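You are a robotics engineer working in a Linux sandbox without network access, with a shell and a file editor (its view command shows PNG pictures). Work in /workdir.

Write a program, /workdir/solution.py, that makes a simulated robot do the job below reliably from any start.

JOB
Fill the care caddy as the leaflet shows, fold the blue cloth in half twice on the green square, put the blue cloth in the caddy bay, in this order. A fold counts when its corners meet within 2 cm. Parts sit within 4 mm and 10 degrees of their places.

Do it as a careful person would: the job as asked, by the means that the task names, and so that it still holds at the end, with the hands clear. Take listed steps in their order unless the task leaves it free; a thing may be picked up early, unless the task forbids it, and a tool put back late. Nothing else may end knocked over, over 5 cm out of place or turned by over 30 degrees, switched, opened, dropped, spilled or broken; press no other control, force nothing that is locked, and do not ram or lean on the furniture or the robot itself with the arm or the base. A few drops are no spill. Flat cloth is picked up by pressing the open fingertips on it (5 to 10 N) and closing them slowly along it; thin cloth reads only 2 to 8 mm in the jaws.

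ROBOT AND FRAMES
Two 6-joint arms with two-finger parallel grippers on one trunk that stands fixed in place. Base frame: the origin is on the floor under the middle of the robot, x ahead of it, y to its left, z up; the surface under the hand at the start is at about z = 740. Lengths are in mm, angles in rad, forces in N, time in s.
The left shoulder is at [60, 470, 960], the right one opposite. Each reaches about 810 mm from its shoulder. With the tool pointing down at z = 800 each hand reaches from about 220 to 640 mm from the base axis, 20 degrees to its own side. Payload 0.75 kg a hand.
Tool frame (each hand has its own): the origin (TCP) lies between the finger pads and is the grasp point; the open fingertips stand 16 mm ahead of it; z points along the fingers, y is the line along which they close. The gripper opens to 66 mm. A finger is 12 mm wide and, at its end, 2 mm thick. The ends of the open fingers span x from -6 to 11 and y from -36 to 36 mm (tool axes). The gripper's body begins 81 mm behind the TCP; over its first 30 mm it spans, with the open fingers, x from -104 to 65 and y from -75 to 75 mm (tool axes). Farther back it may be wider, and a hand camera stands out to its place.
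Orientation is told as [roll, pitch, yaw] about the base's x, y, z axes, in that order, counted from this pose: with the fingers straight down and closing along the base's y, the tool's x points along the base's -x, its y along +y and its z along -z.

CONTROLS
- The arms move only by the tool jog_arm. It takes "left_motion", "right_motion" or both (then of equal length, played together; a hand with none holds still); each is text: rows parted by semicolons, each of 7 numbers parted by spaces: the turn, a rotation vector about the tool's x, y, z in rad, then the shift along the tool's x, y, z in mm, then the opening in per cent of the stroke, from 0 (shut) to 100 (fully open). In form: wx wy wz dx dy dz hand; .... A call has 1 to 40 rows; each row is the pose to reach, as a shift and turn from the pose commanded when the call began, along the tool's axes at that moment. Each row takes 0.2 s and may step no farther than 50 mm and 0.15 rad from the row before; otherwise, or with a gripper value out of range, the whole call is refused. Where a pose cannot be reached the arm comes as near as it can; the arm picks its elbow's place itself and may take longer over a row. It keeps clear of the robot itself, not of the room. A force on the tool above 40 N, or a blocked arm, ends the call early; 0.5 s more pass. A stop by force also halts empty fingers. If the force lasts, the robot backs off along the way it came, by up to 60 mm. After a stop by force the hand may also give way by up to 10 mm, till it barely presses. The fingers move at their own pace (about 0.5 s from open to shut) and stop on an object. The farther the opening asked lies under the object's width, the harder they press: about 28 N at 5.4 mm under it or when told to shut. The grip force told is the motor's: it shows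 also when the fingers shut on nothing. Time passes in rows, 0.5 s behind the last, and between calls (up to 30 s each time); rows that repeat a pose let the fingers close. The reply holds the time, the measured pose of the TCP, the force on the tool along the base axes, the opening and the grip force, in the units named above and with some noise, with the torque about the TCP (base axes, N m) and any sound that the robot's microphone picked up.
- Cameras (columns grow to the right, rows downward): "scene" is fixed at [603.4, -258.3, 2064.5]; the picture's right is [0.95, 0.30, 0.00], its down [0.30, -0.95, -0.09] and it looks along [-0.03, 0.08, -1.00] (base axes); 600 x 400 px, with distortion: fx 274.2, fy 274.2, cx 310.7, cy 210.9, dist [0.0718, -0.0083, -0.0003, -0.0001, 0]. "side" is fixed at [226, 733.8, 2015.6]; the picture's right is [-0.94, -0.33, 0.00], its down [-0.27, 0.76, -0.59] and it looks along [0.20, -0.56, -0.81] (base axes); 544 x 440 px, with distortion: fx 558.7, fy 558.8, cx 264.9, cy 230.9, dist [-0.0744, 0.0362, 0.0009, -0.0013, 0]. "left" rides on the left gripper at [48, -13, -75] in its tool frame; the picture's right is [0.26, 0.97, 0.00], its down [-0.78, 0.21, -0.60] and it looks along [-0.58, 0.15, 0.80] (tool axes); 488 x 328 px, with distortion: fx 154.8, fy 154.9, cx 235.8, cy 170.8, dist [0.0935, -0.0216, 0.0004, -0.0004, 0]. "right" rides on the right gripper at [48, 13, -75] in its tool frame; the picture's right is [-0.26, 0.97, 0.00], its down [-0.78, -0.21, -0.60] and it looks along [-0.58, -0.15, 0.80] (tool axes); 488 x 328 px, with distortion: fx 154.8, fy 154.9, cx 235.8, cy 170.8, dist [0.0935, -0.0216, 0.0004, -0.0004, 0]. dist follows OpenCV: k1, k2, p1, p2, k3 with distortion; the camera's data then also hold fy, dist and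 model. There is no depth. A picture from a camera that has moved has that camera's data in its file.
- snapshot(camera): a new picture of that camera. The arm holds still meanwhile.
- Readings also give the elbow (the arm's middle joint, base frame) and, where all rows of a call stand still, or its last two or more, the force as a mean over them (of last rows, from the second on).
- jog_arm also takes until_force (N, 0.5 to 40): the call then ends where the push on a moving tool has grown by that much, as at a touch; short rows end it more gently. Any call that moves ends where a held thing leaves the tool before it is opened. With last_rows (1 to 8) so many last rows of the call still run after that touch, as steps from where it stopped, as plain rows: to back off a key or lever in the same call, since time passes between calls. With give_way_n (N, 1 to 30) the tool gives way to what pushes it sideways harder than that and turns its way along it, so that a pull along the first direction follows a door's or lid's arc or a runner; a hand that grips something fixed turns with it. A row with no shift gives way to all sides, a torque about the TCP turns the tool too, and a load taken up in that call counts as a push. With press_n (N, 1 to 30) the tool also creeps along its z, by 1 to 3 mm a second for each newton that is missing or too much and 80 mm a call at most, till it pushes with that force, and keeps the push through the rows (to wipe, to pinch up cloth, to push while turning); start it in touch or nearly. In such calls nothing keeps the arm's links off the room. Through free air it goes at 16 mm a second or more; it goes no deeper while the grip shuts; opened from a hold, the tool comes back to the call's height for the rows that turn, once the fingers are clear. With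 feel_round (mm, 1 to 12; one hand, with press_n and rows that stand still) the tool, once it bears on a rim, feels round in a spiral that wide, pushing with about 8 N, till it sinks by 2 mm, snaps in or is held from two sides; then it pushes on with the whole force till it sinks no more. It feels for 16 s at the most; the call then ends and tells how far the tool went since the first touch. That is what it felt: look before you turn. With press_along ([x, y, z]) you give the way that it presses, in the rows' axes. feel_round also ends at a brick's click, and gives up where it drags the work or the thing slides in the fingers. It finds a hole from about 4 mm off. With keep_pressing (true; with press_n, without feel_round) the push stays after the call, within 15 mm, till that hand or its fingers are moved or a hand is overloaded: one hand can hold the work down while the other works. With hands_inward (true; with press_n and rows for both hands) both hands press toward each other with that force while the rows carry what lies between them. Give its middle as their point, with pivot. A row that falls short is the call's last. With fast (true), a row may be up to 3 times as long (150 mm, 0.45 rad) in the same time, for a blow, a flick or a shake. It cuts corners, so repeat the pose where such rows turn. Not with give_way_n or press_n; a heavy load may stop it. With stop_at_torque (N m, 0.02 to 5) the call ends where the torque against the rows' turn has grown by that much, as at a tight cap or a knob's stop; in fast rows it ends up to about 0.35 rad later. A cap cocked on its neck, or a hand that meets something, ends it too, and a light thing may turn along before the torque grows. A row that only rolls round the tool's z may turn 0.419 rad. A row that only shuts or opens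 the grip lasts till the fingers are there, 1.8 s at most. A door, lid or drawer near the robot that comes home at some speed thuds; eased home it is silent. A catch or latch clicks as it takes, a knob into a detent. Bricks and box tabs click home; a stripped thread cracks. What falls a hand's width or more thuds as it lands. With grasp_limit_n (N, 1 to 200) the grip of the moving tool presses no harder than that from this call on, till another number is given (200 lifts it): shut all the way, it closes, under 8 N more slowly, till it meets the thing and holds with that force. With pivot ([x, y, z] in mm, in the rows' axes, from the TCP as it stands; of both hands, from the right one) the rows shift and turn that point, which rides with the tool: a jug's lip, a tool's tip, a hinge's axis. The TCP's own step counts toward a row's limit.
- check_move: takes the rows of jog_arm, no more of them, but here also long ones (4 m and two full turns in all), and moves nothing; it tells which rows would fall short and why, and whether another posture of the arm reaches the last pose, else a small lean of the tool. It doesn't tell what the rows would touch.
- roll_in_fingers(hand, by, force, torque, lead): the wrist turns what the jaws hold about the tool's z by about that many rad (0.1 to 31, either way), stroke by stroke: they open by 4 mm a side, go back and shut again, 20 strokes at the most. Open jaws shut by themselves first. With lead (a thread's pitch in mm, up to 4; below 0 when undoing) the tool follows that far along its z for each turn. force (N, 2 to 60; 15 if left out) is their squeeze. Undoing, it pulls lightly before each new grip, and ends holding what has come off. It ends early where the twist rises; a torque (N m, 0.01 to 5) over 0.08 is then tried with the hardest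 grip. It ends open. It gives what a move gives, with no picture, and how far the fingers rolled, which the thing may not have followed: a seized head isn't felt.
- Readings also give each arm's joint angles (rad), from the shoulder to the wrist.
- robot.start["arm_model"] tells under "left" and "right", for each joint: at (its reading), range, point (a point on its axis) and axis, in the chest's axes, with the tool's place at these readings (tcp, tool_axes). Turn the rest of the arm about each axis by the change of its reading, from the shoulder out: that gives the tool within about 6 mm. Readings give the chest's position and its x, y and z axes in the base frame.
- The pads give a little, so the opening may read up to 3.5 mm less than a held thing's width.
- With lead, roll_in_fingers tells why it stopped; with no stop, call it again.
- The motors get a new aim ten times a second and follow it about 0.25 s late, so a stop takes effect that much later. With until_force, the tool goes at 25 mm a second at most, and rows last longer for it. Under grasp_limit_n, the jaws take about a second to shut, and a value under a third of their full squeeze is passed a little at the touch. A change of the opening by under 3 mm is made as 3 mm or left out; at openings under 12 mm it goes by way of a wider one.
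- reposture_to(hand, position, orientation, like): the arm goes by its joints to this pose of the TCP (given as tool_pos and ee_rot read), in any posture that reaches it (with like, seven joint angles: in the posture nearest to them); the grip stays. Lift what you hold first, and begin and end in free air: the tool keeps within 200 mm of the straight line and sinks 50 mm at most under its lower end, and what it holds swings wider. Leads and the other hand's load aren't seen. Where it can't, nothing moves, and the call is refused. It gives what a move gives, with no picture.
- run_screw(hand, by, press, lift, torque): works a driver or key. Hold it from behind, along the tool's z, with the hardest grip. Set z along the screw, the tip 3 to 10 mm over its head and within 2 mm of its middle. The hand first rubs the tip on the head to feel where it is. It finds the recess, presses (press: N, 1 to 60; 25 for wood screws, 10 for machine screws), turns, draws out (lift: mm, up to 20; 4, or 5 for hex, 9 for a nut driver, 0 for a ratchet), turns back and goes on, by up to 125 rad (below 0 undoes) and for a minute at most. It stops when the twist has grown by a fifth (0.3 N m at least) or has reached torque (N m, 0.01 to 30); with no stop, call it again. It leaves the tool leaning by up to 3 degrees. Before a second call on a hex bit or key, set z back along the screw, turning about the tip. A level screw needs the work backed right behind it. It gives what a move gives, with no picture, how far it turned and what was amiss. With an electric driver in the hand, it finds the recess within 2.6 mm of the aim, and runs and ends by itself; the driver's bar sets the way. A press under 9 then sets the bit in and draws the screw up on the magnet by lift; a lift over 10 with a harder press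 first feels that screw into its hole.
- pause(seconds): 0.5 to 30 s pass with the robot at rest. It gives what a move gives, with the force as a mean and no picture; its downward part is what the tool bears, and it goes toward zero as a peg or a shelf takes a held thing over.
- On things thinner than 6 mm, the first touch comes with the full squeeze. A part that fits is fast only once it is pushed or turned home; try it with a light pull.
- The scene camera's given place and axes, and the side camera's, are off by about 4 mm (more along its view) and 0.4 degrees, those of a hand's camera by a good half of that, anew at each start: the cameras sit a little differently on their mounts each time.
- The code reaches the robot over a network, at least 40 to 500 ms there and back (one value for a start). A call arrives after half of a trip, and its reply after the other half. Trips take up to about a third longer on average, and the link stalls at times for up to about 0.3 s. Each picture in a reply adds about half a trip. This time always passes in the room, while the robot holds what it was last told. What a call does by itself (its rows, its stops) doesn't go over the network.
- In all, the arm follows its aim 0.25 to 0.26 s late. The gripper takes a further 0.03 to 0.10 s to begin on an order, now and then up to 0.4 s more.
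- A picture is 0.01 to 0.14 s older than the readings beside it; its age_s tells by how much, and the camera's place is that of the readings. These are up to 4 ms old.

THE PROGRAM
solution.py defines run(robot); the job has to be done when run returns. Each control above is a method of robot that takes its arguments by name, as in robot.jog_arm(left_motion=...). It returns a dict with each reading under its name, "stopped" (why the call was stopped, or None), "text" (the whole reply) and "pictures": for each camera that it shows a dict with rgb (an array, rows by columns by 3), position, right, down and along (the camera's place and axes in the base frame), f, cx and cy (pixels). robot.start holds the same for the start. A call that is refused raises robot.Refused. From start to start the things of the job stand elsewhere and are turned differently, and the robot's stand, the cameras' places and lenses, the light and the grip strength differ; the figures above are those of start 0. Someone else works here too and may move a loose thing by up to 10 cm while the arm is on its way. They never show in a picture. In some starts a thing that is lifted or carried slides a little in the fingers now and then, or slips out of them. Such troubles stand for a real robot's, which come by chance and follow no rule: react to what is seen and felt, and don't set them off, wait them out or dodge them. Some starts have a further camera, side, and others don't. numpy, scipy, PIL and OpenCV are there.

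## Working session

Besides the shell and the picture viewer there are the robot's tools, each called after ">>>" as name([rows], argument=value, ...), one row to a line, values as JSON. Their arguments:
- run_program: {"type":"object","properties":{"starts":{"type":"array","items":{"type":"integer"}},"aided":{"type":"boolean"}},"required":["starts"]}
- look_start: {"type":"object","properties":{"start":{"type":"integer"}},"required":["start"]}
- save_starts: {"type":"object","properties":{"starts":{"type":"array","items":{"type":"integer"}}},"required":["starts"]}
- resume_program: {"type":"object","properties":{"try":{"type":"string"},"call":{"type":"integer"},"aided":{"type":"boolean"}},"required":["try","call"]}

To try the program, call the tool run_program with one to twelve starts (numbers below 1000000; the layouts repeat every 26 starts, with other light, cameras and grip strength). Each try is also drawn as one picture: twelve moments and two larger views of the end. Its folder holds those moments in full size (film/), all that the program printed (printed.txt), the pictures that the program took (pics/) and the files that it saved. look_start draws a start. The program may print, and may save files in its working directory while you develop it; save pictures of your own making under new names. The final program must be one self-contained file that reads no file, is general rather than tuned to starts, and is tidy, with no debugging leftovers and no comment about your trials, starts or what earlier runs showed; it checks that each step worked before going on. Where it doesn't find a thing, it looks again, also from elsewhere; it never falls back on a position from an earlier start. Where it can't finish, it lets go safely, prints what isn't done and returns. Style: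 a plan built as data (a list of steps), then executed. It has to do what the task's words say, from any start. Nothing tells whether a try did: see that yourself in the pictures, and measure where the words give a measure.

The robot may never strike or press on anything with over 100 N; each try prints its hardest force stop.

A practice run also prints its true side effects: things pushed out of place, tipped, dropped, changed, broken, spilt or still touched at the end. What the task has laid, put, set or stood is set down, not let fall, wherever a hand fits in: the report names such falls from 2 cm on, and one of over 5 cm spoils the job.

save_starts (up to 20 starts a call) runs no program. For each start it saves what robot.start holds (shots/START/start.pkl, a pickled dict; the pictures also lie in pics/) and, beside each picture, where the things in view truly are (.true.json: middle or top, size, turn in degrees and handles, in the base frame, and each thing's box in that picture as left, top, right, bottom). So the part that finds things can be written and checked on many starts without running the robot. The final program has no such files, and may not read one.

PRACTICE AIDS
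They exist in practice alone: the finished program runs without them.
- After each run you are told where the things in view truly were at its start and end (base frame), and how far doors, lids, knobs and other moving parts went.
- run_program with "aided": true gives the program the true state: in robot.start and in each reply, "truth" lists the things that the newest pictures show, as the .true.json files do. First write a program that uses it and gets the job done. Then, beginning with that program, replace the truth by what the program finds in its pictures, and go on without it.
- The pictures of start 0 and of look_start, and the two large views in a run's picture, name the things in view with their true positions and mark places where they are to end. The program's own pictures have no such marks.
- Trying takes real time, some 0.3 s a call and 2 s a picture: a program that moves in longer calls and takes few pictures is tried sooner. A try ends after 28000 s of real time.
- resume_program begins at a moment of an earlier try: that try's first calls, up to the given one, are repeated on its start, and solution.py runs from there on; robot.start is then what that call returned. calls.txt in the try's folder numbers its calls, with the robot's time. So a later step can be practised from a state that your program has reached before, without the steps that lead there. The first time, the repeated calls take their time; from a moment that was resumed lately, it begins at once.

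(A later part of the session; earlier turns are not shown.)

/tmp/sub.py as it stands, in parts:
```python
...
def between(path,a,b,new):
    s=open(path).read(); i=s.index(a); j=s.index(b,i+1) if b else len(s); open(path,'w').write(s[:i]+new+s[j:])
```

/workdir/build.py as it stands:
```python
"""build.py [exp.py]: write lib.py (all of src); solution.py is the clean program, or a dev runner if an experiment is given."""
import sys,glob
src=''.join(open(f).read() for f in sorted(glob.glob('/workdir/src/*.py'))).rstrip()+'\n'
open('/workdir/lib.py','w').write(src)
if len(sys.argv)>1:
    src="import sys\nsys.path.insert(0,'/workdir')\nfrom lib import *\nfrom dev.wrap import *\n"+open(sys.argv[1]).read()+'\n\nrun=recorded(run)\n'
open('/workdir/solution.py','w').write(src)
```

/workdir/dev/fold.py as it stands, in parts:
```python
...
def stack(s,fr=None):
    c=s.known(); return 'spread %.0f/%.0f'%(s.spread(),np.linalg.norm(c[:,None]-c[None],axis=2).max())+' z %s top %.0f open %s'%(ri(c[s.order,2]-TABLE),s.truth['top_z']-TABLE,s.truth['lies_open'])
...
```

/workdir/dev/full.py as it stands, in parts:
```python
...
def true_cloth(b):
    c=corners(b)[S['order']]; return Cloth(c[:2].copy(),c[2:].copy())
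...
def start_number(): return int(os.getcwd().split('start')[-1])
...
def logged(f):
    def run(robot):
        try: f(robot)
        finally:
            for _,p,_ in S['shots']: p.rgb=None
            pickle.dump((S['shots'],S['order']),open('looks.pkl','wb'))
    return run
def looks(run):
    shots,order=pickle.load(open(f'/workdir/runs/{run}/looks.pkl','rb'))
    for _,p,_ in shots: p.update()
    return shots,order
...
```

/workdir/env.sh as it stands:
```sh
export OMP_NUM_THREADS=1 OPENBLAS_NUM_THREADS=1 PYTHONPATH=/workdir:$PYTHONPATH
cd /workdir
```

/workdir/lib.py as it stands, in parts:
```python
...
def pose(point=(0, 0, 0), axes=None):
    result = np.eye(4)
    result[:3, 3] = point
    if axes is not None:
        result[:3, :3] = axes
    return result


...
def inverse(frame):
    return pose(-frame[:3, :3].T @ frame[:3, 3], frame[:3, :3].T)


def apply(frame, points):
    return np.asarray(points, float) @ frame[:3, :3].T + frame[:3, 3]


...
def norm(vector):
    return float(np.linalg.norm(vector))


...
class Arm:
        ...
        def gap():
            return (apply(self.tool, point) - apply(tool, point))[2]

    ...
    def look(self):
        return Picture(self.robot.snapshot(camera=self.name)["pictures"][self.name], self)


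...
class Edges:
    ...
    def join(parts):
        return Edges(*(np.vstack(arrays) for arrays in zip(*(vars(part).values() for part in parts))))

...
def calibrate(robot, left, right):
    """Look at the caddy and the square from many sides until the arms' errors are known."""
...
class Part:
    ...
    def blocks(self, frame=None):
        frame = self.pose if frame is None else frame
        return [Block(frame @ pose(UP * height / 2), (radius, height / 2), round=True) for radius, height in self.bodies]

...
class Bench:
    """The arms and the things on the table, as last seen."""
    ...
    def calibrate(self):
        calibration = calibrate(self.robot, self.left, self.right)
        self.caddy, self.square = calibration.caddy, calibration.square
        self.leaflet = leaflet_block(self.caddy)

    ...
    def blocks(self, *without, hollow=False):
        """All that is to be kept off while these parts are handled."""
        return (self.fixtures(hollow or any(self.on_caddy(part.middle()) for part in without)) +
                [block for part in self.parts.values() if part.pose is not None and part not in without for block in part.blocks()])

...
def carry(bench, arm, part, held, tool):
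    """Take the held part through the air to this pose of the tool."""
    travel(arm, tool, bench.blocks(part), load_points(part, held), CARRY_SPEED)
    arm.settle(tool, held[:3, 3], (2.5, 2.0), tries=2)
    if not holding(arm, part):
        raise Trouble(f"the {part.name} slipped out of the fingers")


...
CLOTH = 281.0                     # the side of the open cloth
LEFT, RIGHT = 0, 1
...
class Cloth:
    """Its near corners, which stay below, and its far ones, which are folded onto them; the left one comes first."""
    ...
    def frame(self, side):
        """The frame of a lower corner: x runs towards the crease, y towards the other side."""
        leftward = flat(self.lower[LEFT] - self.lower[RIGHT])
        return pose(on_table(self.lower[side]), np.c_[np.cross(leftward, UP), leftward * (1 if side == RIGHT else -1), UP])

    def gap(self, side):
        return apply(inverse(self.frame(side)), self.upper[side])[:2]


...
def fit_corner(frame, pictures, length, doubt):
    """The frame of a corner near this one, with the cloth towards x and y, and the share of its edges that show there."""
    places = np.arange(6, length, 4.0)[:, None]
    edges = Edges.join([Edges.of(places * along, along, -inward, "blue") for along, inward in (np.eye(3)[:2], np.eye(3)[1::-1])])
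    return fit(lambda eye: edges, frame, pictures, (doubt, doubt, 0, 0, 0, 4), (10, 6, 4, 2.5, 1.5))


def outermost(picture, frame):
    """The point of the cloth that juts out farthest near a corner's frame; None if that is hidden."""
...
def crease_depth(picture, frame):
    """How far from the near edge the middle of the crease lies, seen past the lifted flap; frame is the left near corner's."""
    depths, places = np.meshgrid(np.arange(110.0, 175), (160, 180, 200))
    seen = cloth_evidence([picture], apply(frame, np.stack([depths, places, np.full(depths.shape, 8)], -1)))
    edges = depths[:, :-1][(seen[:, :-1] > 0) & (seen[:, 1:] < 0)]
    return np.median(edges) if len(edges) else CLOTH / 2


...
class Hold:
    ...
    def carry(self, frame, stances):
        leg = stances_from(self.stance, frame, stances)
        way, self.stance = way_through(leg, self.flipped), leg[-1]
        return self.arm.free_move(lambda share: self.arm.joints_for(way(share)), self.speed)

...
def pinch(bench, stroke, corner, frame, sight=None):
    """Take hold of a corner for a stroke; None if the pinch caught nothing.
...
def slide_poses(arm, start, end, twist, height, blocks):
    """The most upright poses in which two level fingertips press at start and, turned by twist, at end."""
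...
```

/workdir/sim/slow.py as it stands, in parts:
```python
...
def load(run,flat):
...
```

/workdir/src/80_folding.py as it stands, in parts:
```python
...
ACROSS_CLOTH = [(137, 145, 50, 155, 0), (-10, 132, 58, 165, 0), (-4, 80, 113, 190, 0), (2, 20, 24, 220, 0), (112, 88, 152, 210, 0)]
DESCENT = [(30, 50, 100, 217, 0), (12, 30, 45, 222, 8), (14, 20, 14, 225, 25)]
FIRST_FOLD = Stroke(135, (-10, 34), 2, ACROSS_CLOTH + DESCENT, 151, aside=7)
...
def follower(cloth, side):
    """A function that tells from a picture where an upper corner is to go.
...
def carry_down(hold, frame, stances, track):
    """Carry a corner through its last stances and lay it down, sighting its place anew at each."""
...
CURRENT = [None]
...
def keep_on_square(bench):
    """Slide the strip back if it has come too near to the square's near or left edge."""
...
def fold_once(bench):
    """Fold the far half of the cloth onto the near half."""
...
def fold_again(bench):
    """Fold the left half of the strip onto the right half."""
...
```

View /workdir/runs/125_start1332/film.png

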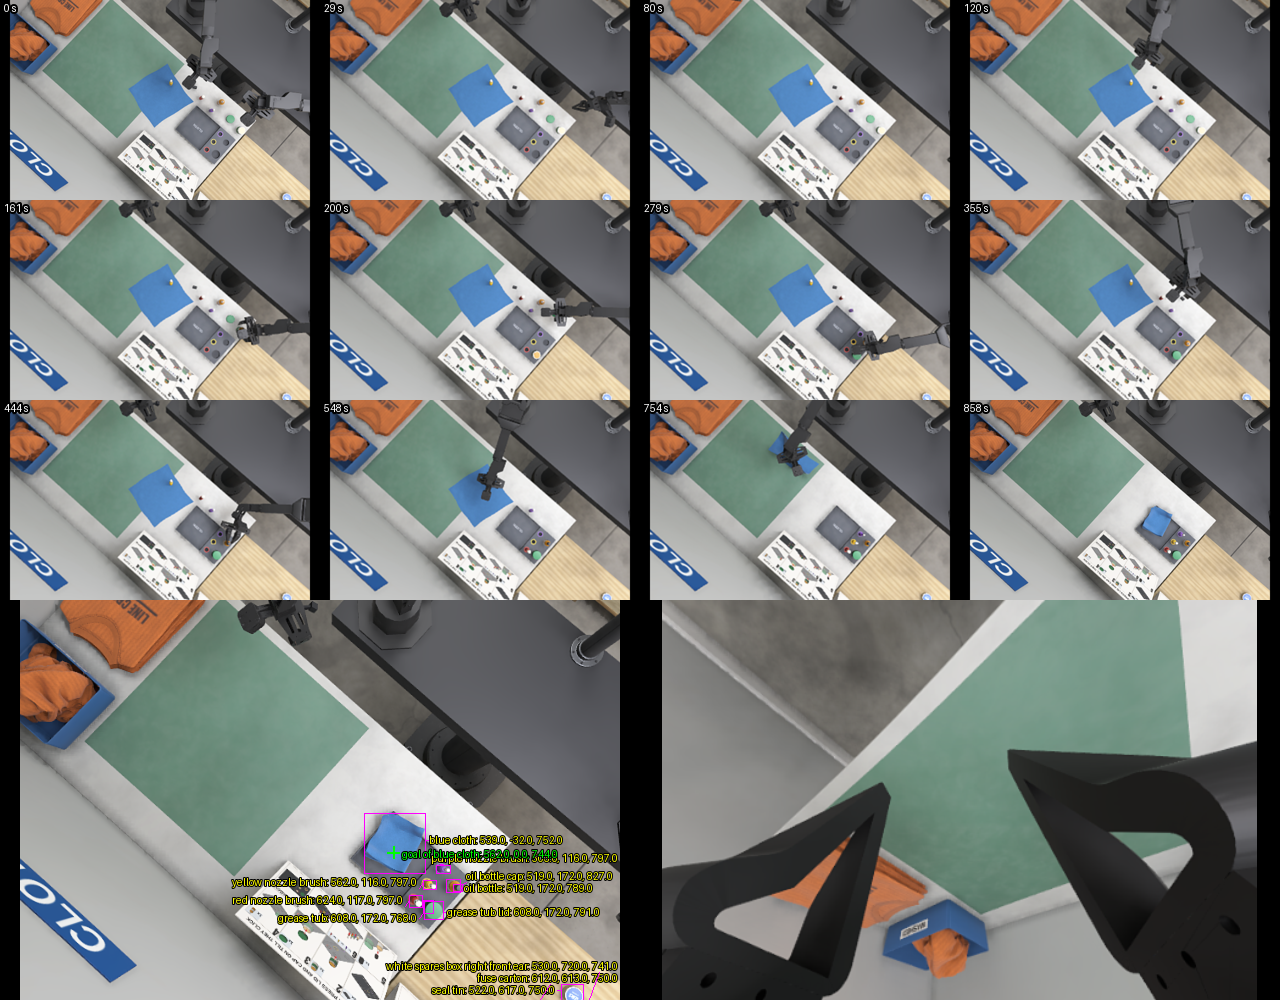

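```bash
cd /workdir; . env.sh; for d in runs/125_*; do echo "== ${d##*start}"; grep -E "r track|R depth" $d/full.txt | head -5 | sed -e 's/prior .* gap/gap/' | tr '\n' ' '; echo; done; cat > /tmp/h1.py <<'E'
from dev.full import *
import re,sys
np.set_printoptions(linewidth=200,suppress=True,precision=0)
for d in sorted(glob.glob('/workdir/runs/%s'%sys.argv[1])):
    shots,order=pickle.load(open(d+'/looks.pkl','rb')); out=[]
    for n,p,t in shots:
        if t is None or order is None: continue
        c=np.array(t['own_corners'])[order]; k=Cloth(c[:2].copy(),c[2:].copy()); f=inverse(k.frame(0))
        A,B=apply(f,c[2]),apply(f,c[3])
        if A[2]>120 and not out or out and len(out)<5: out.append('A%s B%s |%.0f| tip%s'%(js(A),js(B-[0,norm(c[0]-c[1]),0]),norm(A-B),js(apply(f,apply(p.tool,TIP)))) if len(out) in(0,3) else 'B%s'%js(B-[0,norm(c[0]-c[1]),0]))
    print(d[-4:],re.findall(r'R depth (\d+)',open(d+'/full.txt').read()),' '.join(out))
E
python /tmp/h1.py '125_*'
```

```text
== 1326
  r track 1 gap [113,96] top 169   R depth 129   r track 1 gap [46,46] top 118   r track 1 gap [25,26] top 62   r track 0 gap [22,14] top 29 
== 1327
  r track 1 gap [112,99] top 171   R depth 142   r track 1 gap [31,48] top 121   r track 1 gap [12,28] top 64   r track 0 gap [12,13] top 31 
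== 1328
  r track 1 gap [115,102] top 167   R depth 132   r track 1 gap [43,46] top 116   r track 1 gap [22,26] top 61   r track 1 gap [20,13] top 30 
== 1329
  r track 1 gap [118,99] top 172   R depth 145   r track 1 gap [30,50] top 120   r track 1 gap [11,28] top 64   r track 1 gap [20,13] top 32 
== 1331
  r track 1 gap [114,105] top 169   R depth 149   r track 1 gap [35,53] top 120   r track 1 gap [28,27] top 64   r track 1 gap [35,11] top 32 
== 1332
  r track 1 gap [114,98] top 167   R depth 132   r track 1 gap [45,48] top 115   r track 1 gap [25,26] top 62   r track 0 gap [22,15] top 29 
== 1334
  r track 1 gap [110,106] top 162   R depth 141   r track 1 gap [26,53] top 113   r track 1 gap [9,31] top 56   r track 0 gap [7,19] top 29 
== 1335
  r track 1 gap [115,99] top 167   R depth 130   r track 1 gap [44,47] top 117   r track 1 gap [25,25] top 61   r track 0 gap [23,14] top 29 
== 1338
  r track 1 gap [111,102] top 161   R depth 134   r track 1 gap [33,54] top 113   r track 1 gap [13,31] top 56   r track 0 gap [14,21] top 24 
== 1340
  r track 1 gap [108,111] top 163   R depth 148   r track 1 gap [29,58] top 113   r track 1 gap [19,34] top 54   r track 1 gap [28,19] top 22 
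== 1344
  r track 1 gap [115,96] top 167   R depth 131   r track 1 gap [46,45] top 117   r track 1 gap [25,23] top 63   r track 1 gap [23,10] top 44 
== 1345
  r track 1 gap [116,95] top 167   R depth 134   r track 1 gap [39,49] top 118   r track 1 gap [19,29] top 63   r track 0 gap [18,16] top 33 
1326 ['129'] A[113,96,169] B[4,21,17] |278| tip[112,100,153] B[-2,9,2] B[-2,9,2] A[22,14,29] B[-3,8,2] |277| tip[24,23,13] B[-2,9,2]
1327 ['142'] A[112,99,171] B[0,-4,3] |268| tip[115,98,152] B[-1,-4,3] B[0,-4,3] A[12,13,31] B[-1,4,3] |273| tip[19,19,15] B[-1,4,3]
1328 ['132'] A[115,102,167] B[2,28,13] |276| tip[117,101,154] B[-6,20,2] B[-5,21,1] A[20,13,30] B[-9,15,1] |276| tip[28,17,16] B[-9,16,1]
1329 ['145'] A[118,99,172] B[7,-1,3] |268| tip[123,98,153] B[7,-5,3] B[8,-4,3] A[20,13,32] B[7,-4,3] |264| tip[29,19,15] B[7,-2,3]
1331 ['149'] A[114,105,169] B[9,-5,3] |260| tip[112,100,152] B[9,-4,3] B[9,-4,3] A[35,11,32] B[8,-3,3] |270| tip[40,14,17] B[10,-3,3]
1332 ['132'] A[114,98,167] B[2,16,25] |269| tip[104,106,152] B[-9,9,3] B[-9,9,3] A[22,15,29] B[-12,4,2] |273| tip[17,25,15] B[-12,5,2]
1334 ['141'] A[110,106,162] B[2,0,3] |260| tip[115,104,151] B[3,0,3] B[3,0,3] A[7,19,26] B[3,0,3] |264| tip[17,21,16] B[3,1,2]
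1335 ['130'] A[115,99,167] B[0,17,13] |276| tip[109,105,152] B[-8,6,3] B[-7,6,3] A[23,14,29] B[-10,4,2] |272| tip[23,23,15] B[-9,4,2]
1338 ['134'] A[111,102,161] B[1,12,10] |267| tip[110,100,151] B[0,10,2] B[-1,9,2] A[14,21,24] B[-1,9,2] |270| tip[18,22,15] B[-1,9,2]
1340 ['148'] A[108,111,163] B[14,2,3] |251| tip[117,106,153] B[13,-1,3] B[12,-1,3] A[28,19,22] B[13,-1,3] |261| tip[40,19,13] B[13,-1,3]
1344 ['131'] A[115,96,167] B[1,9,10] |274| tip[110,99,151] B[-3,0,3] B[-3,-2,2] A[23,10,31] B[-3,-2,2] |272| tip[23,17,16] B[-3,-1,2]
1345 ['134'] A[116,95,167] B[1,2,4] |273| tip[120,96,151] B[1,2,2] B[1,1,2] A[18,16,29] B[1,1,2] |268| tip[26,22,15] B[1,2,2]
```

```bash
cd /workdir; . env.sh; python - <<'E'
from dev.sub import *
F='src/80_folding.py'
between(F,"        lead = min(10 + norm(way) / 2, 40)","        arm = min(filter(ways.get",'''        for lead in min(10 + norm(way) / 2, 40) - np.arange(0, 61, 12):
            ends = apply(stack.frame, [lead, 0, 0]), apply(bay, [lead, 0, 0])
            ways = {arm: slide_poses(arm, *ends, twist, 30, bench.blocks(hollow=True)) for arm in bench.arms}
            if any(ways.values()):
                break
        else:
            break
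''')
E
sed -n '/^def stow/,/^def NOTE/p' src/80_folding.py; cat dev/sub.py
cat > exp/c9.py <<'E'
from dev.full import *
def lay(b):
    def far_corner(picture):
        guess = pose(cloth.upper[LEFT], frame[:3, :3] * [-1, 1, 1])
        seen, share = fit_corner(guess, [picture], 70, 4)
        return seen[:3, 3] if share > 0.4 else outermost(picture, guess)
    def note(tag,picture):
        T=true_cloth(b); d=crease_depth(picture, cloth.frame(LEFT)); print('  R pull B5',js(T.gap(1))+'%s%.0f'%(tag,d)); return d
    v=start_number()//26%3; print('  R variant',v)
    cloth, frame = b.cloth, b.cloth.frame(LEFT); CURRENT[0]=b
    hold = pinch(b, FIRST_FOLD, cloth.upper[LEFT], frame, far_corner)
    if not hold: return False
    track = follower(cloth, LEFT)
    across=list(ACROSS_CLOTH); across[2]=(-4,80,120,190,0)
    hold.carry(frame, across[:4]); note('pre',hold.arm.look())
    hold.carry(frame, across[4:]); picture = hold.arm.look(); frame = track(picture); depth=note('d',picture); dy=0
    if depth<137:
        hold.carry(frame,[[(125,80,165,210,0),(150,95,175,210,0),(105,62,158,210,0)][v]]); dy=-6*(v==2)
        picture = hold.arm.look(); frame = track(picture); note('more',picture)
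        hold.carry(frame,[(75,70,125,213,0)]); picture = hold.arm.look(); frame = track(picture); depth=note('then',picture)
    carry_down(hold, frame, np.array(DESCENT) + [np.clip(CLOTH / 2 - depth, 0, 10), dy, 0, 0, 0], track)
    return True
def main(robot):
    CHECKPOINT=lib.CHECKPOINT; b=Bench(robot); b.calibrate(); CHECKPOINT(b,'calibrated')
    lib.lay_flap=lay
    lib.even_up=lambda b: lib.keep_on_square(b) or True
    fold_once(b); CHECKPOINT(b,'tidy')
    fold_again(b); CHECKPOINT(b,'two')
run=logged(main)
E
python build.py exp/c9.py; python -c "print([26*k+l for k in (52,53,54) for l in (5,7,8,24)])"
```

```text
def stow(bench):
    """Draw the folded cloth into the bay and slide it on until none of it shows beyond the rim."""
    arm, bay = bench.right, bay_frame(bench)
    middle, diagonal = bay[:3, 3], bearing(bay[:3, 0])
    for _ in range(3):
        stroke = drag_stroke(bench)
        hold = pinch(bench, stroke, bench.stack.folded_corner, bay)
        if hold:
            hold.carry(bay, stroke.stances)
            hold.lay_down(bay, stroke.stances[-1])
            break
        see_stack(bench, bench.stack.frame[:3, 3], bearing(bench.stack.frame[:3, 0]))
    CHECKPOINT(bench, "dragged")
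    for _ in range(6):
        pictures = overview(bench, arm, middle, apply(bay, [-90, 0, 0]))
        stack = Stack.of(cloth_points(pictures, middle, 260, 14), diagonal)
        way, twist = middle - stack.frame[:3, 3], diagonal - bearing(stack.frame[:3, 0])
        outline = apply(inverse(bench.caddy), cloth_points(pictures, middle, 260, DECK - TABLE)) - BAY_CENTRE
        print("   stack", way, "%.0f" % twist, stack.sides, np.sort(np.abs(outline[:, :2]).max(1))[[-1, -5, -20]])
        NOTE(bench, "stack")
        if np.sum(np.abs(outline[:, :2]).max(1) > BAY_HALF + 2) < 5 and norm(way) < 22:
            return
        for lead in min(10 + norm(way) / 2, 40) - np.arange(0, 61, 12):
            ends = apply(stack.frame, [lead, 0, 0]), apply(bay, [lead, 0, 0])
            ways = {arm: slide_poses(arm, *ends, twist, 30, bench.blocks(hollow=True)) for arm in bench.arms}
            if any(ways.values()):
                break
        else:
            break
        arm = min(filter(ways.get, ways), key=lambda option: ways[option][0] + 15 * (option is not arm))
        print("   shove", arm.name, ways[arm][0], way, twist)
        slide(bench, arm, *ways[arm][1])
    raise Trouble("the cloth does not lie within the bay")


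def NOTE(*args):
def sub(path,old,new):
    s=open(path).read(); assert s.count(old)==1,(path,old,s.count(old)); open(path,'w').write(s.replace(old,new))
def between(path,a,b,new):
    s=open(path).read(); i=s.index(a); j=s.index(b,i+1) if b else len(s); open(path,'w').write(s[:i]+new+s[j:])
[1357, 1359, 1360, 1376, 1383, 1385, 1386, 1402, 1409, 1411, 1412, 1428]
```

>>> run_program(starts=[1357,1359,1360,1376,1383,1385,1386,1402,1409,1411,1412,1428], aided=true)

```text
start 1357: the program ran to its end; ended at 394 s after 172 calls; force stops 0; side effects: none; picture: runs/126_start1357/film.png
truly, at the start (base frame, mm): grease tub middle [310.0, 216.0, 764.0], turned 100.0 degrees; oil bottle middle [394.0, -87.0, 785.0], turned 147.0 degrees; red nozzle brush middle [308.0, -87.0, 793.0], turned -75.0 degrees; yellow nozzle brush middle [391.0, -194.0, 793.0], turned -64.0 degrees; purple nozzle brush middle [361.0, 33.0, 793.0], turned -57.0 degrees; grease tub lid middle [294.0, 75.0, 746.0], turned 90.0 degrees; oil bottle cap middle [338.0, -228.0, 749.0], turned 133.0 degrees; blue cloth middle [576.0, -182.0, 741.0], its own corners [[425.0, -46.0, 751.0], [438.0, -324.0, 741.0], [720.0, -314.0, 741.0], [704.0, -33.0, 743.0]], 100% lying open; green square top [577.0, -565.0, 740.0], turned 90.0 degrees; caddy bay top [512.0, 50.0, 744.0], turned 90.0 degrees; care caddy middle [512.0, 105.0, 750.0], turned -90.0 degrees
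truly, at the end (base frame, mm): grease tub middle [310.0, 216.0, 764.0], turned 100.0 degrees; oil bottle middle [394.0, -87.0, 785.0], turned 147.0 degrees; red nozzle brush middle [308.0, -87.0, 793.0], turned -75.0 degrees; yellow nozzle brush middle [391.0, -194.0, 793.0], turned -64.0 degrees; purple nozzle brush middle [361.0, 33.0, 793.0], turned -57.0 degrees; grease tub lid middle [294.0, 75.0, 746.0], turned 90.0 degrees; oil bottle cap middle [338.0, -228.0, 749.0], turned 133.0 degrees; blue cloth middle [401.0, -524.0, 758.0], its own corners [[393.0, -486.0, 758.0], [362.0, -407.0, 747.0], [363.0, -455.0, 743.0], [354.0, -544.0, 762.0]], 22% lying open; green square top [577.0, -565.0, 740.0], turned 90.0 degrees; caddy bay top [512.0, 50.0, 744.0], turned 90.0 degrees; seal tin middle [472.0, 667.0, 750.0], turned -78.0 degrees; fuse carton middle [562.0, 663.0, 750.0], turned -96.0 degrees; care caddy middle [512.0, 105.0, 750.0], turned -90.0 degrees
truly, parts that move: white spares box right front ear turns from 90 (shut) to 0 (open) degrees: -0 at the start, -0 to -0 on the way, -0 at the end
the second fold did not come out square

start 1359: the program ran to its end; ended at 246 s after 111 calls; force stops 0; side effects: none; picture: runs/126_start1359/film.png
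truly, at the start (base frame, mm): grease tub middle [356.0, 228.0, 764.0], turned 39.0 degrees; oil bottle middle [407.0, 60.0, 785.0], turned 23.0 degrees; red nozzle brush middle [392.0, -102.0, 793.0], turned -92.0 degrees; yellow nozzle brush middle [427.0, -226.0, 793.0], turned -94.0 degrees; purple nozzle brush middle [388.0, -36.0, 793.0], turned -79.0 degrees; grease tub lid middle [385.0, 130.0, 746.0], turned -162.0 degrees; oil bottle cap middle [409.0, -152.0, 749.0], turned 113.0 degrees; blue cloth middle [618.0, -195.0, 741.0], its own corners [[468.0, -53.0, 741.0], [476.0, -334.0, 741.0], [759.0, -332.0, 741.0], [752.0, -51.0, 743.0]], 100% lying open; green square top [627.0, -565.0, 740.0], turned 90.0 degrees; caddy bay top [562.0, 50.0, 744.0], turned 90.0 degrees; care caddy middle [562.0, 105.0, 750.0], turned -90.0 degrees
truly, at the end (base frame, mm): grease tub middle [356.0, 228.0, 764.0], turned 39.0 degrees; oil bottle middle [407.0, 60.0, 785.0], turned 23.0 degrees; red nozzle brush middle [392.0, -102.0, 793.0], turned -92.0 degrees; yellow nozzle brush middle [427.0, -226.0, 793.0], turned -94.0 degrees; purple nozzle brush middle [388.0, -36.0, 793.0], turned -79.0 degrees; grease tub lid middle [385.0, 130.0, 746.0], turned -162.0 degrees; oil bottle cap middle [409.0, -152.0, 749.0], turned 113.0 degrees; blue cloth middle [384.0, -598.0, 750.0], its own corners [[343.0, -637.0, 764.0], [290.0, -638.0, 741.0], [302.0, -656.0, 741.0], [327.0, -633.0, 768.0]], 29% lying open; green square top [627.0, -565.0, 740.0], turned 90.0 degrees; caddy bay top [562.0, 50.0, 744.0], turned 90.0 degrees; seal tin middle [522.0, 667.0, 750.0], turned -78.0 degrees; fuse carton middle [612.0, 663.0, 750.0], turned -96.0 degrees; white spares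 box right front ear middle [530.0, 770.0, 741.0], turned to -0.0 degrees (shut 90.0, open 0.0)
truly, parts that move: white spares box right front ear turns from 90 (shut) to 0 (open) degrees: -0 at the start, -0 to -0 on the way, -0 at the end

start 1360: the program ran to its end; ended at 330 s after 134 calls; force stops 0; side effects: none; picture: runs/126_start1360/film.png
truly, at the start (base frame, mm): grease tub middle [379.0, 282.0, 764.0], turned 115.0 degrees; oil bottle middle [372.0, -158.0, 785.0], turned 141.0 degrees; red nozzle brush middle [346.0, 0.0, 793.0], turned -84.0 degrees; yellow nozzle brush middle [412.0, -78.0, 793.0], turned -108.0 degrees; purple nozzle brush middle [459.0, -55.0, 793.0], turned -61.0 degrees; grease tub lid middle [375.0, 120.0, 746.0], turned 73.0 degrees; oil bottle cap middle [383.0, 200.0, 749.0], turned 123.0 degrees; blue cloth middle [621.0, -150.0, 741.0], its own corners [[481.0, 2.0, 741.0], [470.0, -280.0, 741.0], [753.0, -295.0, 741.0], [764.0, -15.0, 743.0]], 100% lying open; green square top [627.0, -515.0, 740.0], turned 90.0 degrees; caddy bay top [562.0, 100.0, 744.0], turned 90.0 degrees; care caddy middle [562.0, 155.0, 750.0], turned -90.0 degrees
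truly, at the end (base frame, mm): grease tub middle [379.0, 282.0, 764.0], turned 115.0 degrees; oil bottle middle [372.0, -158.0, 785.0], turned 141.0 degrees; red nozzle brush middle [346.0, 0.0, 793.0], turned -84.0 degrees; yellow nozzle brush middle [412.0, -78.0, 793.0], turned -108.0 degrees; purple nozzle brush middle [459.0, -55.0, 793.0], turned -61.0 degrees; grease tub lid middle [375.0, 120.0, 746.0], turned 73.0 degrees; oil bottle cap middle [383.0, 200.0, 749.0], turned 123.0 degrees; blue cloth middle [445.0, -551.0, 745.0], its own corners [[377.0, -614.0, 748.0], [379.0, -611.0, 741.0], [390.0, -613.0, 743.0], [383.0, -625.0, 743.0]], 27% lying open; green square top [627.0, -515.0, 740.0], turned 90.0 degrees; caddy bay top [562.0, 100.0, 744.0], turned 90.0 degrees; seal tin middle [522.0, 718.0, 750.0], turned -78.0 degrees; care caddy middle [562.0, 155.0, 750.0], turned -90.0 degrees; fuse carton middle [612.0, 713.0, 750.0], turned -96.0 degrees
truly, parts that move: white spares box right front ear turns from 90 (shut) to 0 (open) degrees: -0 at the start, -0 to -0 on the way, -0 at the end

start 1376: the program ran to its end; ended at 225 s after 100 calls; force stops 0; side effects: none; picture: runs/126_start1376/film.png
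truly, at the start (base frame, mm): grease tub middle [373.0, 199.0, 764.0], turned 75.0 degrees; oil bottle middle [365.0, 24.0, 785.0], turned -178.0 degrees; red nozzle brush middle [331.0, -69.0, 793.0], turned -57.0 degrees; yellow nozzle brush middle [345.0, -159.0, 793.0], turned -97.0 degrees; purple nozzle brush middle [284.0, -88.0, 793.0], turned -58.0 degrees; grease tub lid middle [318.0, 100.0, 746.0], turned 104.0 degrees; oil bottle cap middle [329.0, -208.0, 749.0], turned 140.0 degrees; blue cloth middle [506.0, -219.0, 741.0], its own corners [[357.0, -76.0, 741.0], [363.0, -357.0, 741.0], [646.0, -356.0, 741.0], [641.0, -76.0, 743.0]], 100% lying open; green square top [577.0, -565.0, 740.0], turned 90.0 degrees; caddy bay top [512.0, 50.0, 744.0], turned 90.0 degrees; care caddy middle [512.0, 105.0, 750.0], turned -90.0 degrees
truly, at the end (base frame, mm): grease tub middle [373.0, 199.0, 764.0], turned 75.0 degrees; oil bottle middle [365.0, 24.0, 785.0], turned -178.0 degrees; red nozzle brush middle [331.0, -69.0, 793.0], turned -57.0 degrees; yellow nozzle brush middle [345.0, -159.0, 793.0], turned -97.0 degrees; purple nozzle brush middle [284.0, -88.0, 793.0], turned -58.0 degrees; grease tub lid middle [318.0, 100.0, 746.0], turned 104.0 degrees; oil bottle cap middle [329.0, -208.0, 749.0], turned 110.0 degrees; blue cloth middle [404.0, -530.0, 746.0], its own corners [[345.0, -589.0, 748.0], [335.0, -591.0, 741.0], [341.0, -594.0, 742.0], [338.0, -588.0, 754.0]], 27% lying open; green square top [577.0, -565.0, 740.0], turned 90.0 degrees; caddy bay top [512.0, 50.0, 744.0], turned 90.0 degrees; seal tin middle [472.0, 668.0, 750.0], turned -78.0 degrees; fuse carton middle [562.0, 663.0, 750.0], turned -96.0 degrees; filter cartridge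 middle [652.0, 668.0, 750.0], turned -90.0 degrees; care caddy middle [512.0, 105.0, 750.0], turned -90.0 degrees
truly, parts that move: white spares box right front ear turns from 90 (shut) to 0 (open) degrees: -0 at the start, -0 to -0 on the way, -0 at the end

start 1383: the program ran to its end; ended at 357 s after 163 calls; force stops 0; side effects: none; picture: runs/126_start1383/film.png
truly, at the start (base frame, mm): grease tub middle [310.0, 216.0, 764.0], turned 100.0 degrees; oil bottle middle [394.0, -87.0, 785.0], turned 147.0 degrees; red nozzle brush middle [308.0, -87.0, 793.0], turned -75.0 degrees; yellow nozzle brush middle [391.0, -194.0, 793.0], turned -64.0 degrees; purple nozzle brush middle [361.0, 33.0, 793.0], turned -57.0 degrees; grease tub lid middle [294.0, 75.0, 746.0], turned 90.0 degrees; oil bottle cap middle [338.0, -228.0, 749.0], turned 133.0 degrees; blue cloth middle [576.0, -182.0, 741.0], its own corners [[425.0, -46.0, 751.0], [438.0, -324.0, 741.0], [720.0, -314.0, 741.0], [704.0, -33.0, 743.0]], 100% lying open; green square top [577.0, -565.0, 740.0], turned 90.0 degrees; caddy bay top [512.0, 50.0, 744.0], turned 90.0 degrees; care caddy middle [512.0, 105.0, 750.0], turned -90.0 degrees
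truly, at the end (base frame, mm): grease tub middle [310.0, 216.0, 764.0], turned 100.0 degrees; oil bottle middle [394.0, -87.0, 785.0], turned 147.0 degrees; red nozzle brush middle [308.0, -87.0, 793.0], turned -75.0 degrees; yellow nozzle brush middle [391.0, -194.0, 793.0], turned -64.0 degrees; purple nozzle brush middle [361.0, 33.0, 793.0], turned -57.0 degrees; grease tub lid middle [294.0, 75.0, 746.0], turned 90.0 degrees; oil bottle cap middle [338.0, -228.0, 749.0], turned 133.0 degrees; blue cloth middle [410.0, -505.0, 751.0], its own corners [[337.0, -542.0, 745.0], [332.0, -554.0, 741.0], [334.0, -521.0, 742.0], [329.0, -530.0, 756.0]], 25% lying open; green square top [577.0, -565.0, 740.0], turned 90.0 degrees; caddy bay top [512.0, 50.0, 744.0], turned 90.0 degrees; seal tin middle [472.0, 667.0, 750.0], turned -78.0 degrees; fuse carton middle [562.0, 663.0, 750.0], turned -96.0 degrees; filter cartridge middle [652.0, 668.0, 750.0], turned -90.0 degrees; care caddy middle [512.0, 105.0, 750.0], turned -90.0 degrees
truly, parts that move: white spares box right front ear turns from 90 (shut) to 0 (open) degrees: -0 at the start, -0 to -0 on the way, -0 at the end

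start 1385: the program ran to its end; ended at 291 s after 137 calls; force stops 0; side effects: none; picture: runs/126_start1385/film.png
truly, at the start (base frame, mm): grease tub middle [356.0, 228.0, 764.0], turned 39.0 degrees; oil bottle middle [407.0, 60.0, 785.0], turned 23.0 degrees; red nozzle brush middle [392.0, -102.0, 793.0], turned -92.0 degrees; yellow nozzle brush middle [427.0, -226.0, 793.0], turned -94.0 degrees; purple nozzle brush middle [388.0, -36.0, 793.0], turned -79.0 degrees; grease tub lid middle [385.0, 130.0, 746.0], turned -162.0 degrees; oil bottle cap middle [409.0, -152.0, 749.0], turned 113.0 degrees; blue cloth middle [618.0, -195.0, 741.0], its own corners [[468.0, -53.0, 741.0], [476.0, -334.0, 741.0], [759.0, -332.0, 741.0], [752.0, -51.0, 743.0]], 100% lying open; green square top [627.0, -565.0, 740.0], turned 90.0 degrees; caddy bay top [562.0, 50.0, 744.0], turned 90.0 degrees; care caddy middle [562.0, 105.0, 750.0], turned -90.0 degrees
truly, at the end (base frame, mm): grease tub middle [356.0, 228.0, 764.0], turned 39.0 degrees; oil bottle middle [407.0, 60.0, 785.0], turned 23.0 degrees; red nozzle brush middle [392.0, -102.0, 793.0], turned -92.0 degrees; yellow nozzle brush middle [427.0, -226.0, 793.0], turned -94.0 degrees; purple nozzle brush middle [388.0, -36.0, 793.0], turned -79.0 degrees; grease tub lid middle [385.0, 130.0, 746.0], turned -162.0 degrees; oil bottle cap middle [409.0, -152.0, 749.0], turned 113.0 degrees; blue cloth middle [415.0, -566.0, 749.0], its own corners [[359.0, -625.0, 749.0], [348.0, -617.0, 741.0], [351.0, -620.0, 742.0], [354.0, -624.0, 756.0]], 27% lying open; green square top [627.0, -565.0, 740.0], turned 90.0 degrees; caddy bay top [562.0, 50.0, 744.0], turned 90.0 degrees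; seal tin middle [522.0, 667.0, 750.0], turned -78.0 degrees; fuse carton middle [612.0, 663.0, 750.0], turned -96.0 degrees; white spares box right front ear middle [530.0, 770.0, 741.0], turned to -0.0 degrees (shut 90.0, open 0.0)
truly, parts that move: white spares box right front ear turns from 90 (shut) to 0 (open) degrees: -0 at the start, -0 to -0 on the way, -0 at the end

start 1386: the program ran to its end; ended at 233 s after 103 calls; force stops 0; side effects: none; picture: runs/126_start1386/film.png
truly, at the start (base frame, mm): grease tub middle [379.0, 282.0, 764.0], turned 115.0 degrees; oil bottle middle [372.0, -158.0, 785.0], turned 141.0 degrees; red nozzle brush middle [346.0, 0.0, 793.0], turned -84.0 degrees; yellow nozzle brush middle [412.0, -78.0, 793.0], turned -108.0 degrees; purple nozzle brush middle [459.0, -55.0, 793.0], turned -61.0 degrees; grease tub lid middle [375.0, 120.0, 746.0], turned 73.0 degrees; oil bottle cap middle [383.0, 200.0, 749.0], turned 123.0 degrees; blue cloth middle [621.0, -150.0, 741.0], its own corners [[481.0, 2.0, 741.0], [470.0, -280.0, 741.0], [753.0, -295.0, 741.0], [764.0, -15.0, 743.0]], 100% lying open; green square top [627.0, -515.0, 740.0], turned 90.0 degrees; caddy bay top [562.0, 100.0, 744.0], turned 90.0 degrees; care caddy middle [562.0, 155.0, 750.0], turned -90.0 degrees
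truly, at the end (base frame, mm): grease tub middle [379.0, 282.0, 764.0], turned 115.0 degrees; oil bottle middle [372.0, -158.0, 785.0], turned 141.0 degrees; red nozzle brush middle [346.0, 0.0, 793.0], turned -84.0 degrees; yellow nozzle brush middle [412.0, -78.0, 793.0], turned -108.0 degrees; purple nozzle brush middle [459.0, -55.0, 793.0], turned -61.0 degrees; grease tub lid middle [375.0, 120.0, 746.0], turned 73.0 degrees; oil bottle cap middle [383.0, 200.0, 749.0], turned 123.0 degrees; blue cloth middle [410.0, -535.0, 752.0], its own corners [[348.0, -576.0, 746.0], [342.0, -603.0, 741.0], [339.0, -551.0, 742.0], [327.0, -569.0, 765.0]], 27% lying open; green square top [627.0, -515.0, 740.0], turned 90.0 degrees; caddy bay top [562.0, 100.0, 744.0], turned 90.0 degrees; seal tin middle [522.0, 718.0, 750.0], turned -78.0 degrees; care caddy middle [562.0, 155.0, 750.0], turned -90.0 degrees; fuse carton middle [612.0, 713.0, 750.0], turned -96.0 degrees

start 1402: the program ran to its end; ended at 235 s after 99 calls; force stops 0; side effects: none; picture: runs/126_start1402/film.png
truly, at the start (base frame, mm): grease tub middle [373.0, 199.0, 764.0], turned 75.0 degrees; oil bottle middle [365.0, 24.0, 785.0], turned -178.0 degrees; red nozzle brush middle [331.0, -69.0, 793.0], turned -57.0 degrees; yellow nozzle brush middle [345.0, -159.0, 793.0], turned -97.0 degrees; purple nozzle brush middle [284.0, -88.0, 793.0], turned -58.0 degrees; grease tub lid middle [318.0, 100.0, 746.0], turned 104.0 degrees; oil bottle cap middle [329.0, -208.0, 749.0], turned 140.0 degrees; blue cloth middle [506.0, -219.0, 741.0], its own corners [[357.0, -76.0, 741.0], [363.0, -357.0, 741.0], [646.0, -356.0, 741.0], [641.0, -76.0, 743.0]], 100%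 lying open; green square top [577.0, -565.0, 740.0], turned 90.0 degrees; caddy bay top [512.0, 50.0, 744.0], turned 90.0 degrees; care caddy middle [512.0, 105.0, 750.0], turned -90.0 degrees; caddy leaflet middle [747.0, 32.0, 873.0], turned -91.0 degrees
truly, at the end (base frame, mm): grease tub middle [373.0, 199.0, 764.0], turned 75.0 degrees; oil bottle middle [365.0, 24.0, 785.0], turned -178.0 degrees; red nozzle brush middle [331.0, -69.0, 793.0], turned -57.0 degrees; yellow nozzle brush middle [345.0, -159.0, 793.0], turned -97.0 degrees; purple nozzle brush middle [284.0, -88.0, 793.0], turned -58.0 degrees; grease tub lid middle [318.0, 100.0, 746.0], turned 104.0 degrees; oil bottle cap middle [329.0, -205.0, 749.0], turned 98.0 degrees; blue cloth middle [400.0, -530.0, 747.0], its own corners [[353.0, -588.0, 747.0], [335.0, -594.0, 741.0], [334.0, -599.0, 743.0], [341.0, -584.0, 754.0]], 29% lying open; green square top [577.0, -565.0, 740.0], turned 90.0 degrees; caddy bay top [512.0, 50.0, 744.0], turned 90.0 degrees; care caddy middle [512.0, 105.0, 750.0], turned -90.0 degrees
truly, parts that move: white spares box right front ear turns from 90 (shut) to 0 (open) degrees: -0 at the start, -0 to -0 on the way, -0 at the end

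start 1409: the program ran to its end; ended at 226 s after 109 calls; force stops 0; side effects: none; picture: runs/126_start1409/film.png
truly, at the start (base frame, mm): grease tub middle [310.0, 216.0, 764.0], turned 100.0 degrees; oil bottle middle [394.0, -87.0, 785.0], turned 147.0 degrees; red nozzle brush middle [308.0, -87.0, 793.0], turned -75.0 degrees; yellow nozzle brush middle [391.0, -194.0, 793.0], turned -64.0 degrees; purple nozzle brush middle [361.0, 33.0, 793.0], turned -57.0 degrees; grease tub lid middle [294.0, 75.0, 746.0], turned 90.0 degrees; oil bottle cap middle [338.0, -228.0, 749.0], turned 133.0 degrees; blue cloth middle [576.0, -182.0, 741.0], its own corners [[425.0, -46.0, 751.0], [438.0, -324.0, 741.0], [720.0, -314.0, 741.0], [704.0, -33.0, 743.0]], 100% lying open; green square top [577.0, -565.0, 740.0], turned 90.0 degrees; caddy bay top [512.0, 50.0, 744.0], turned 90.0 degrees; care caddy middle [512.0, 105.0, 750.0], turned -90.0 degrees
truly, at the end (base frame, mm): grease tub middle [310.0, 216.0, 764.0], turned 100.0 degrees; oil bottle middle [394.0, -87.0, 785.0], turned 147.0 degrees; red nozzle brush middle [308.0, -87.0, 793.0], turned -75.0 degrees; yellow nozzle brush middle [391.0, -194.0, 793.0], turned -64.0 degrees; purple nozzle brush middle [361.0, 33.0, 793.0], turned -57.0 degrees; grease tub lid middle [294.0, 75.0, 746.0], turned 90.0 degrees; oil bottle cap middle [338.0, -228.0, 749.0], turned 133.0 degrees; blue cloth middle [413.0, -517.0, 756.0], its own corners [[376.0, -564.0, 748.0], [341.0, -588.0, 741.0], [339.0, -550.0, 742.0], [367.0, -565.0, 757.0]], 26% lying open; green square top [577.0, -565.0, 740.0], turned 90.0 degrees; caddy bay top [512.0, 50.0, 744.0], turned 90.0 degrees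; seal tin middle [472.0, 667.0, 750.0], turned -78.0 degrees; fuse carton middle [562.0, 663.0, 750.0], turned -96.0 degrees; filter cartridge middle [652.0, 668.0, 750.0], turned -90.0 degrees; care caddy middle [512.0, 105.0, 750.0], turned -90.0 degrees
truly, parts that move: white spares box right front ear turns from 90 (shut) to 0 (open) degrees: -0 at the start, -0 to -0 on the way, -0 at the end

start 1411: the program ran to its end; ended at 300 s after 140 calls; force stops 0; side effects: none; picture: runs/126_start1411/film.png
truly, at the start (base frame, mm): grease tub middle [356.0, 228.0, 764.0], turned 39.0 degrees; oil bottle middle [407.0, 60.0, 785.0], turned 23.0 degrees; red nozzle brush middle [392.0, -102.0, 793.0], turned -92.0 degrees; yellow nozzle brush middle [427.0, -226.0, 793.0], turned -94.0 degrees; purple nozzle brush middle [388.0, -36.0, 793.0], turned -79.0 degrees; grease tub lid middle [385.0, 130.0, 746.0], turned -162.0 degrees; oil bottle cap middle [409.0, -152.0, 749.0], turned 113.0 degrees; blue cloth middle [618.0, -195.0, 741.0], its own corners [[468.0, -53.0, 741.0], [476.0, -334.0, 741.0], [759.0, -332.0, 741.0], [752.0, -51.0, 743.0]], 100% lying open; green square top [627.0, -565.0, 740.0], turned 90.0 degrees; caddy bay top [562.0, 50.0, 744.0], turned 90.0 degrees; care caddy middle [562.0, 105.0, 750.0], turned -90.0 degrees
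truly, at the end (base frame, mm): grease tub middle [356.0, 228.0, 764.0], turned 39.0 degrees; oil bottle middle [407.0, 60.0, 785.0], turned 23.0 degrees; red nozzle brush middle [392.0, -102.0, 793.0], turned -92.0 degrees; yellow nozzle brush middle [427.0, -226.0, 793.0], turned -94.0 degrees; purple nozzle brush middle [388.0, -36.0, 793.0], turned -79.0 degrees; grease tub lid middle [385.0, 130.0, 746.0], turned -162.0 degrees; oil bottle cap middle [409.0, -152.0, 749.0], turned 113.0 degrees; blue cloth middle [414.0, -527.0, 751.0], its own corners [[351.0, -576.0, 745.0], [340.0, -575.0, 741.0], [347.0, -541.0, 743.0], [319.0, -553.0, 759.0]], 27% lying open; green square top [627.0, -565.0, 740.0], turned 90.0 degrees; caddy bay top [562.0, 50.0, 744.0], turned 90.0 degrees; seal tin middle [522.0, 667.0, 750.0], turned -78.0 degrees; fuse carton middle [612.0, 663.0, 750.0], turned -96.0 degrees; white spares box right front ear middle [530.0, 770.0, 741.0], turned to -0.0 degrees (shut 90.0, open 0.0)
truly, parts that move: white spares box right front ear turns from 90 (shut) to 0 (open) degrees: -0 at the start, -0 to -0 on the way, -0 at the end

start 1412: the program ran to its end; ended at 312 s after 130 calls; force stops 0; side effects: none; picture: runs/126_start1412/film.png
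truly, at the start (base frame, mm): grease tub middle [379.0, 282.0, 764.0], turned 115.0 degrees; oil bottle middle [372.0, -158.0, 785.0], turned 141.0 degrees; red nozzle brush middle [346.0, 0.0, 793.0], turned -84.0 degrees; yellow nozzle brush middle [412.0, -78.0, 793.0], turned -108.0 degrees; purple nozzle brush middle [459.0, -55.0, 793.0], turned -61.0 degrees; grease tub lid middle [375.0, 120.0, 746.0], turned 73.0 degrees; oil bottle cap middle [383.0, 200.0, 749.0], turned 123.0 degrees; blue cloth middle [621.0, -150.0, 741.0], its own corners [[481.0, 1.0, 741.0], [470.0, -280.0, 741.0], [753.0, -296.0, 741.0], [764.0, -15.0, 743.0]], 100% lying open; green square top [627.0, -515.0, 740.0], turned 90.0 degrees; caddy bay top [562.0, 100.0, 744.0], turned 90.0 degrees; care caddy middle [562.0, 155.0, 750.0], turned -90.0 degrees
truly, at the end (base frame, mm): grease tub middle [379.0, 282.0, 764.0], turned 115.0 degrees; oil bottle middle [372.0, -158.0, 785.0], turned 141.0 degrees; red nozzle brush middle [346.0, 0.0, 793.0], turned -84.0 degrees; yellow nozzle brush middle [412.0, -78.0, 793.0], turned -108.0 degrees; purple nozzle brush middle [459.0, -55.0, 793.0], turned -61.0 degrees; grease tub lid middle [375.0, 120.0, 746.0], turned 73.0 degrees; oil bottle cap middle [383.0, 200.0, 749.0], turned 123.0 degrees; blue cloth middle [449.0, -544.0, 746.0], its own corners [[387.0, -608.0, 750.0], [383.0, -610.0, 741.0], [398.0, -610.0, 743.0], [400.0, -611.0, 755.0]], 28% lying open; green square top [627.0, -515.0, 740.0], turned 90.0 degrees; caddy bay top [562.0, 100.0, 744.0], turned 90.0 degrees; seal tin middle [522.0, 717.0, 750.0], turned -78.0 degrees; care caddy middle [562.0, 155.0, 750.0], turned -90.0 degrees; fuse carton middle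 [612.0, 713.0, 750.0], turned -96.0 degrees

start 1428: the program ran to its end; ended at 231 s after 101 calls; force stops 0; side effects: none; picture: runs/126_start1428/film.png
truly, at the start (base frame, mm): grease tub middle [373.0, 199.0, 764.0], turned 75.0 degrees; oil bottle middle [365.0, 24.0, 785.0], turned -178.0 degrees; red nozzle brush middle [331.0, -69.0, 793.0], turned -57.0 degrees; yellow nozzle brush middle [345.0, -159.0, 793.0], turned -97.0 degrees; purple nozzle brush middle [284.0, -88.0, 793.0], turned -58.0 degrees; grease tub lid middle [318.0, 100.0, 746.0], turned 104.0 degrees; oil bottle cap middle [329.0, -208.0, 749.0], turned 140.0 degrees; blue cloth middle [506.0, -219.0, 741.0], its own corners [[357.0, -76.0, 741.0], [363.0, -357.0, 741.0], [646.0, -356.0, 741.0], [641.0, -76.0, 743.0]], 100% lying open; green square top [577.0, -565.0, 740.0], turned 90.0 degrees; caddy bay top [512.0, 50.0, 744.0], turned 90.0 degrees; care caddy middle [512.0, 105.0, 750.0], turned -90.0 degrees
truly, at the end (base frame, mm): grease tub middle [373.0, 199.0, 764.0], turned 75.0 degrees; oil bottle middle [365.0, 24.0, 785.0], turned -178.0 degrees; red nozzle brush middle [331.0, -69.0, 793.0], turned -57.0 degrees; yellow nozzle brush middle [345.0, -159.0, 793.0], turned -97.0 degrees; purple nozzle brush middle [284.0, -88.0, 793.0], turned -58.0 degrees; grease tub lid middle [318.0, 100.0, 746.0], turned 104.0 degrees; oil bottle cap middle [329.0, -208.0, 749.0], turned 107.0 degrees; blue cloth middle [396.0, -513.0, 745.0], its own corners [[329.0, -572.0, 748.0], [335.0, -584.0, 741.0], [340.0, -582.0, 743.0], [346.0, -579.0, 754.0]], 29% lying open; green square top [577.0, -565.0, 740.0], turned 90.0 degrees; caddy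 bay top [512.0, 50.0, 744.0], turned 90.0 degrees; seal tin middle [472.0, 668.0, 750.0], turned -78.0 degrees; fuse carton middle [562.0, 663.0, 750.0], turned -96.0 degrees; filter cartridge middle [652.0, 668.0, 750.0], turned -90.0 degrees; care caddy middle [512.0, 105.0, 750.0], turned -90.0 degrees
truly, parts that move: white spares box right front ear turns from 90 (shut) to 0 (open) degrees: -0 at the start, -0 to -0 on the way, -0 at the end
```

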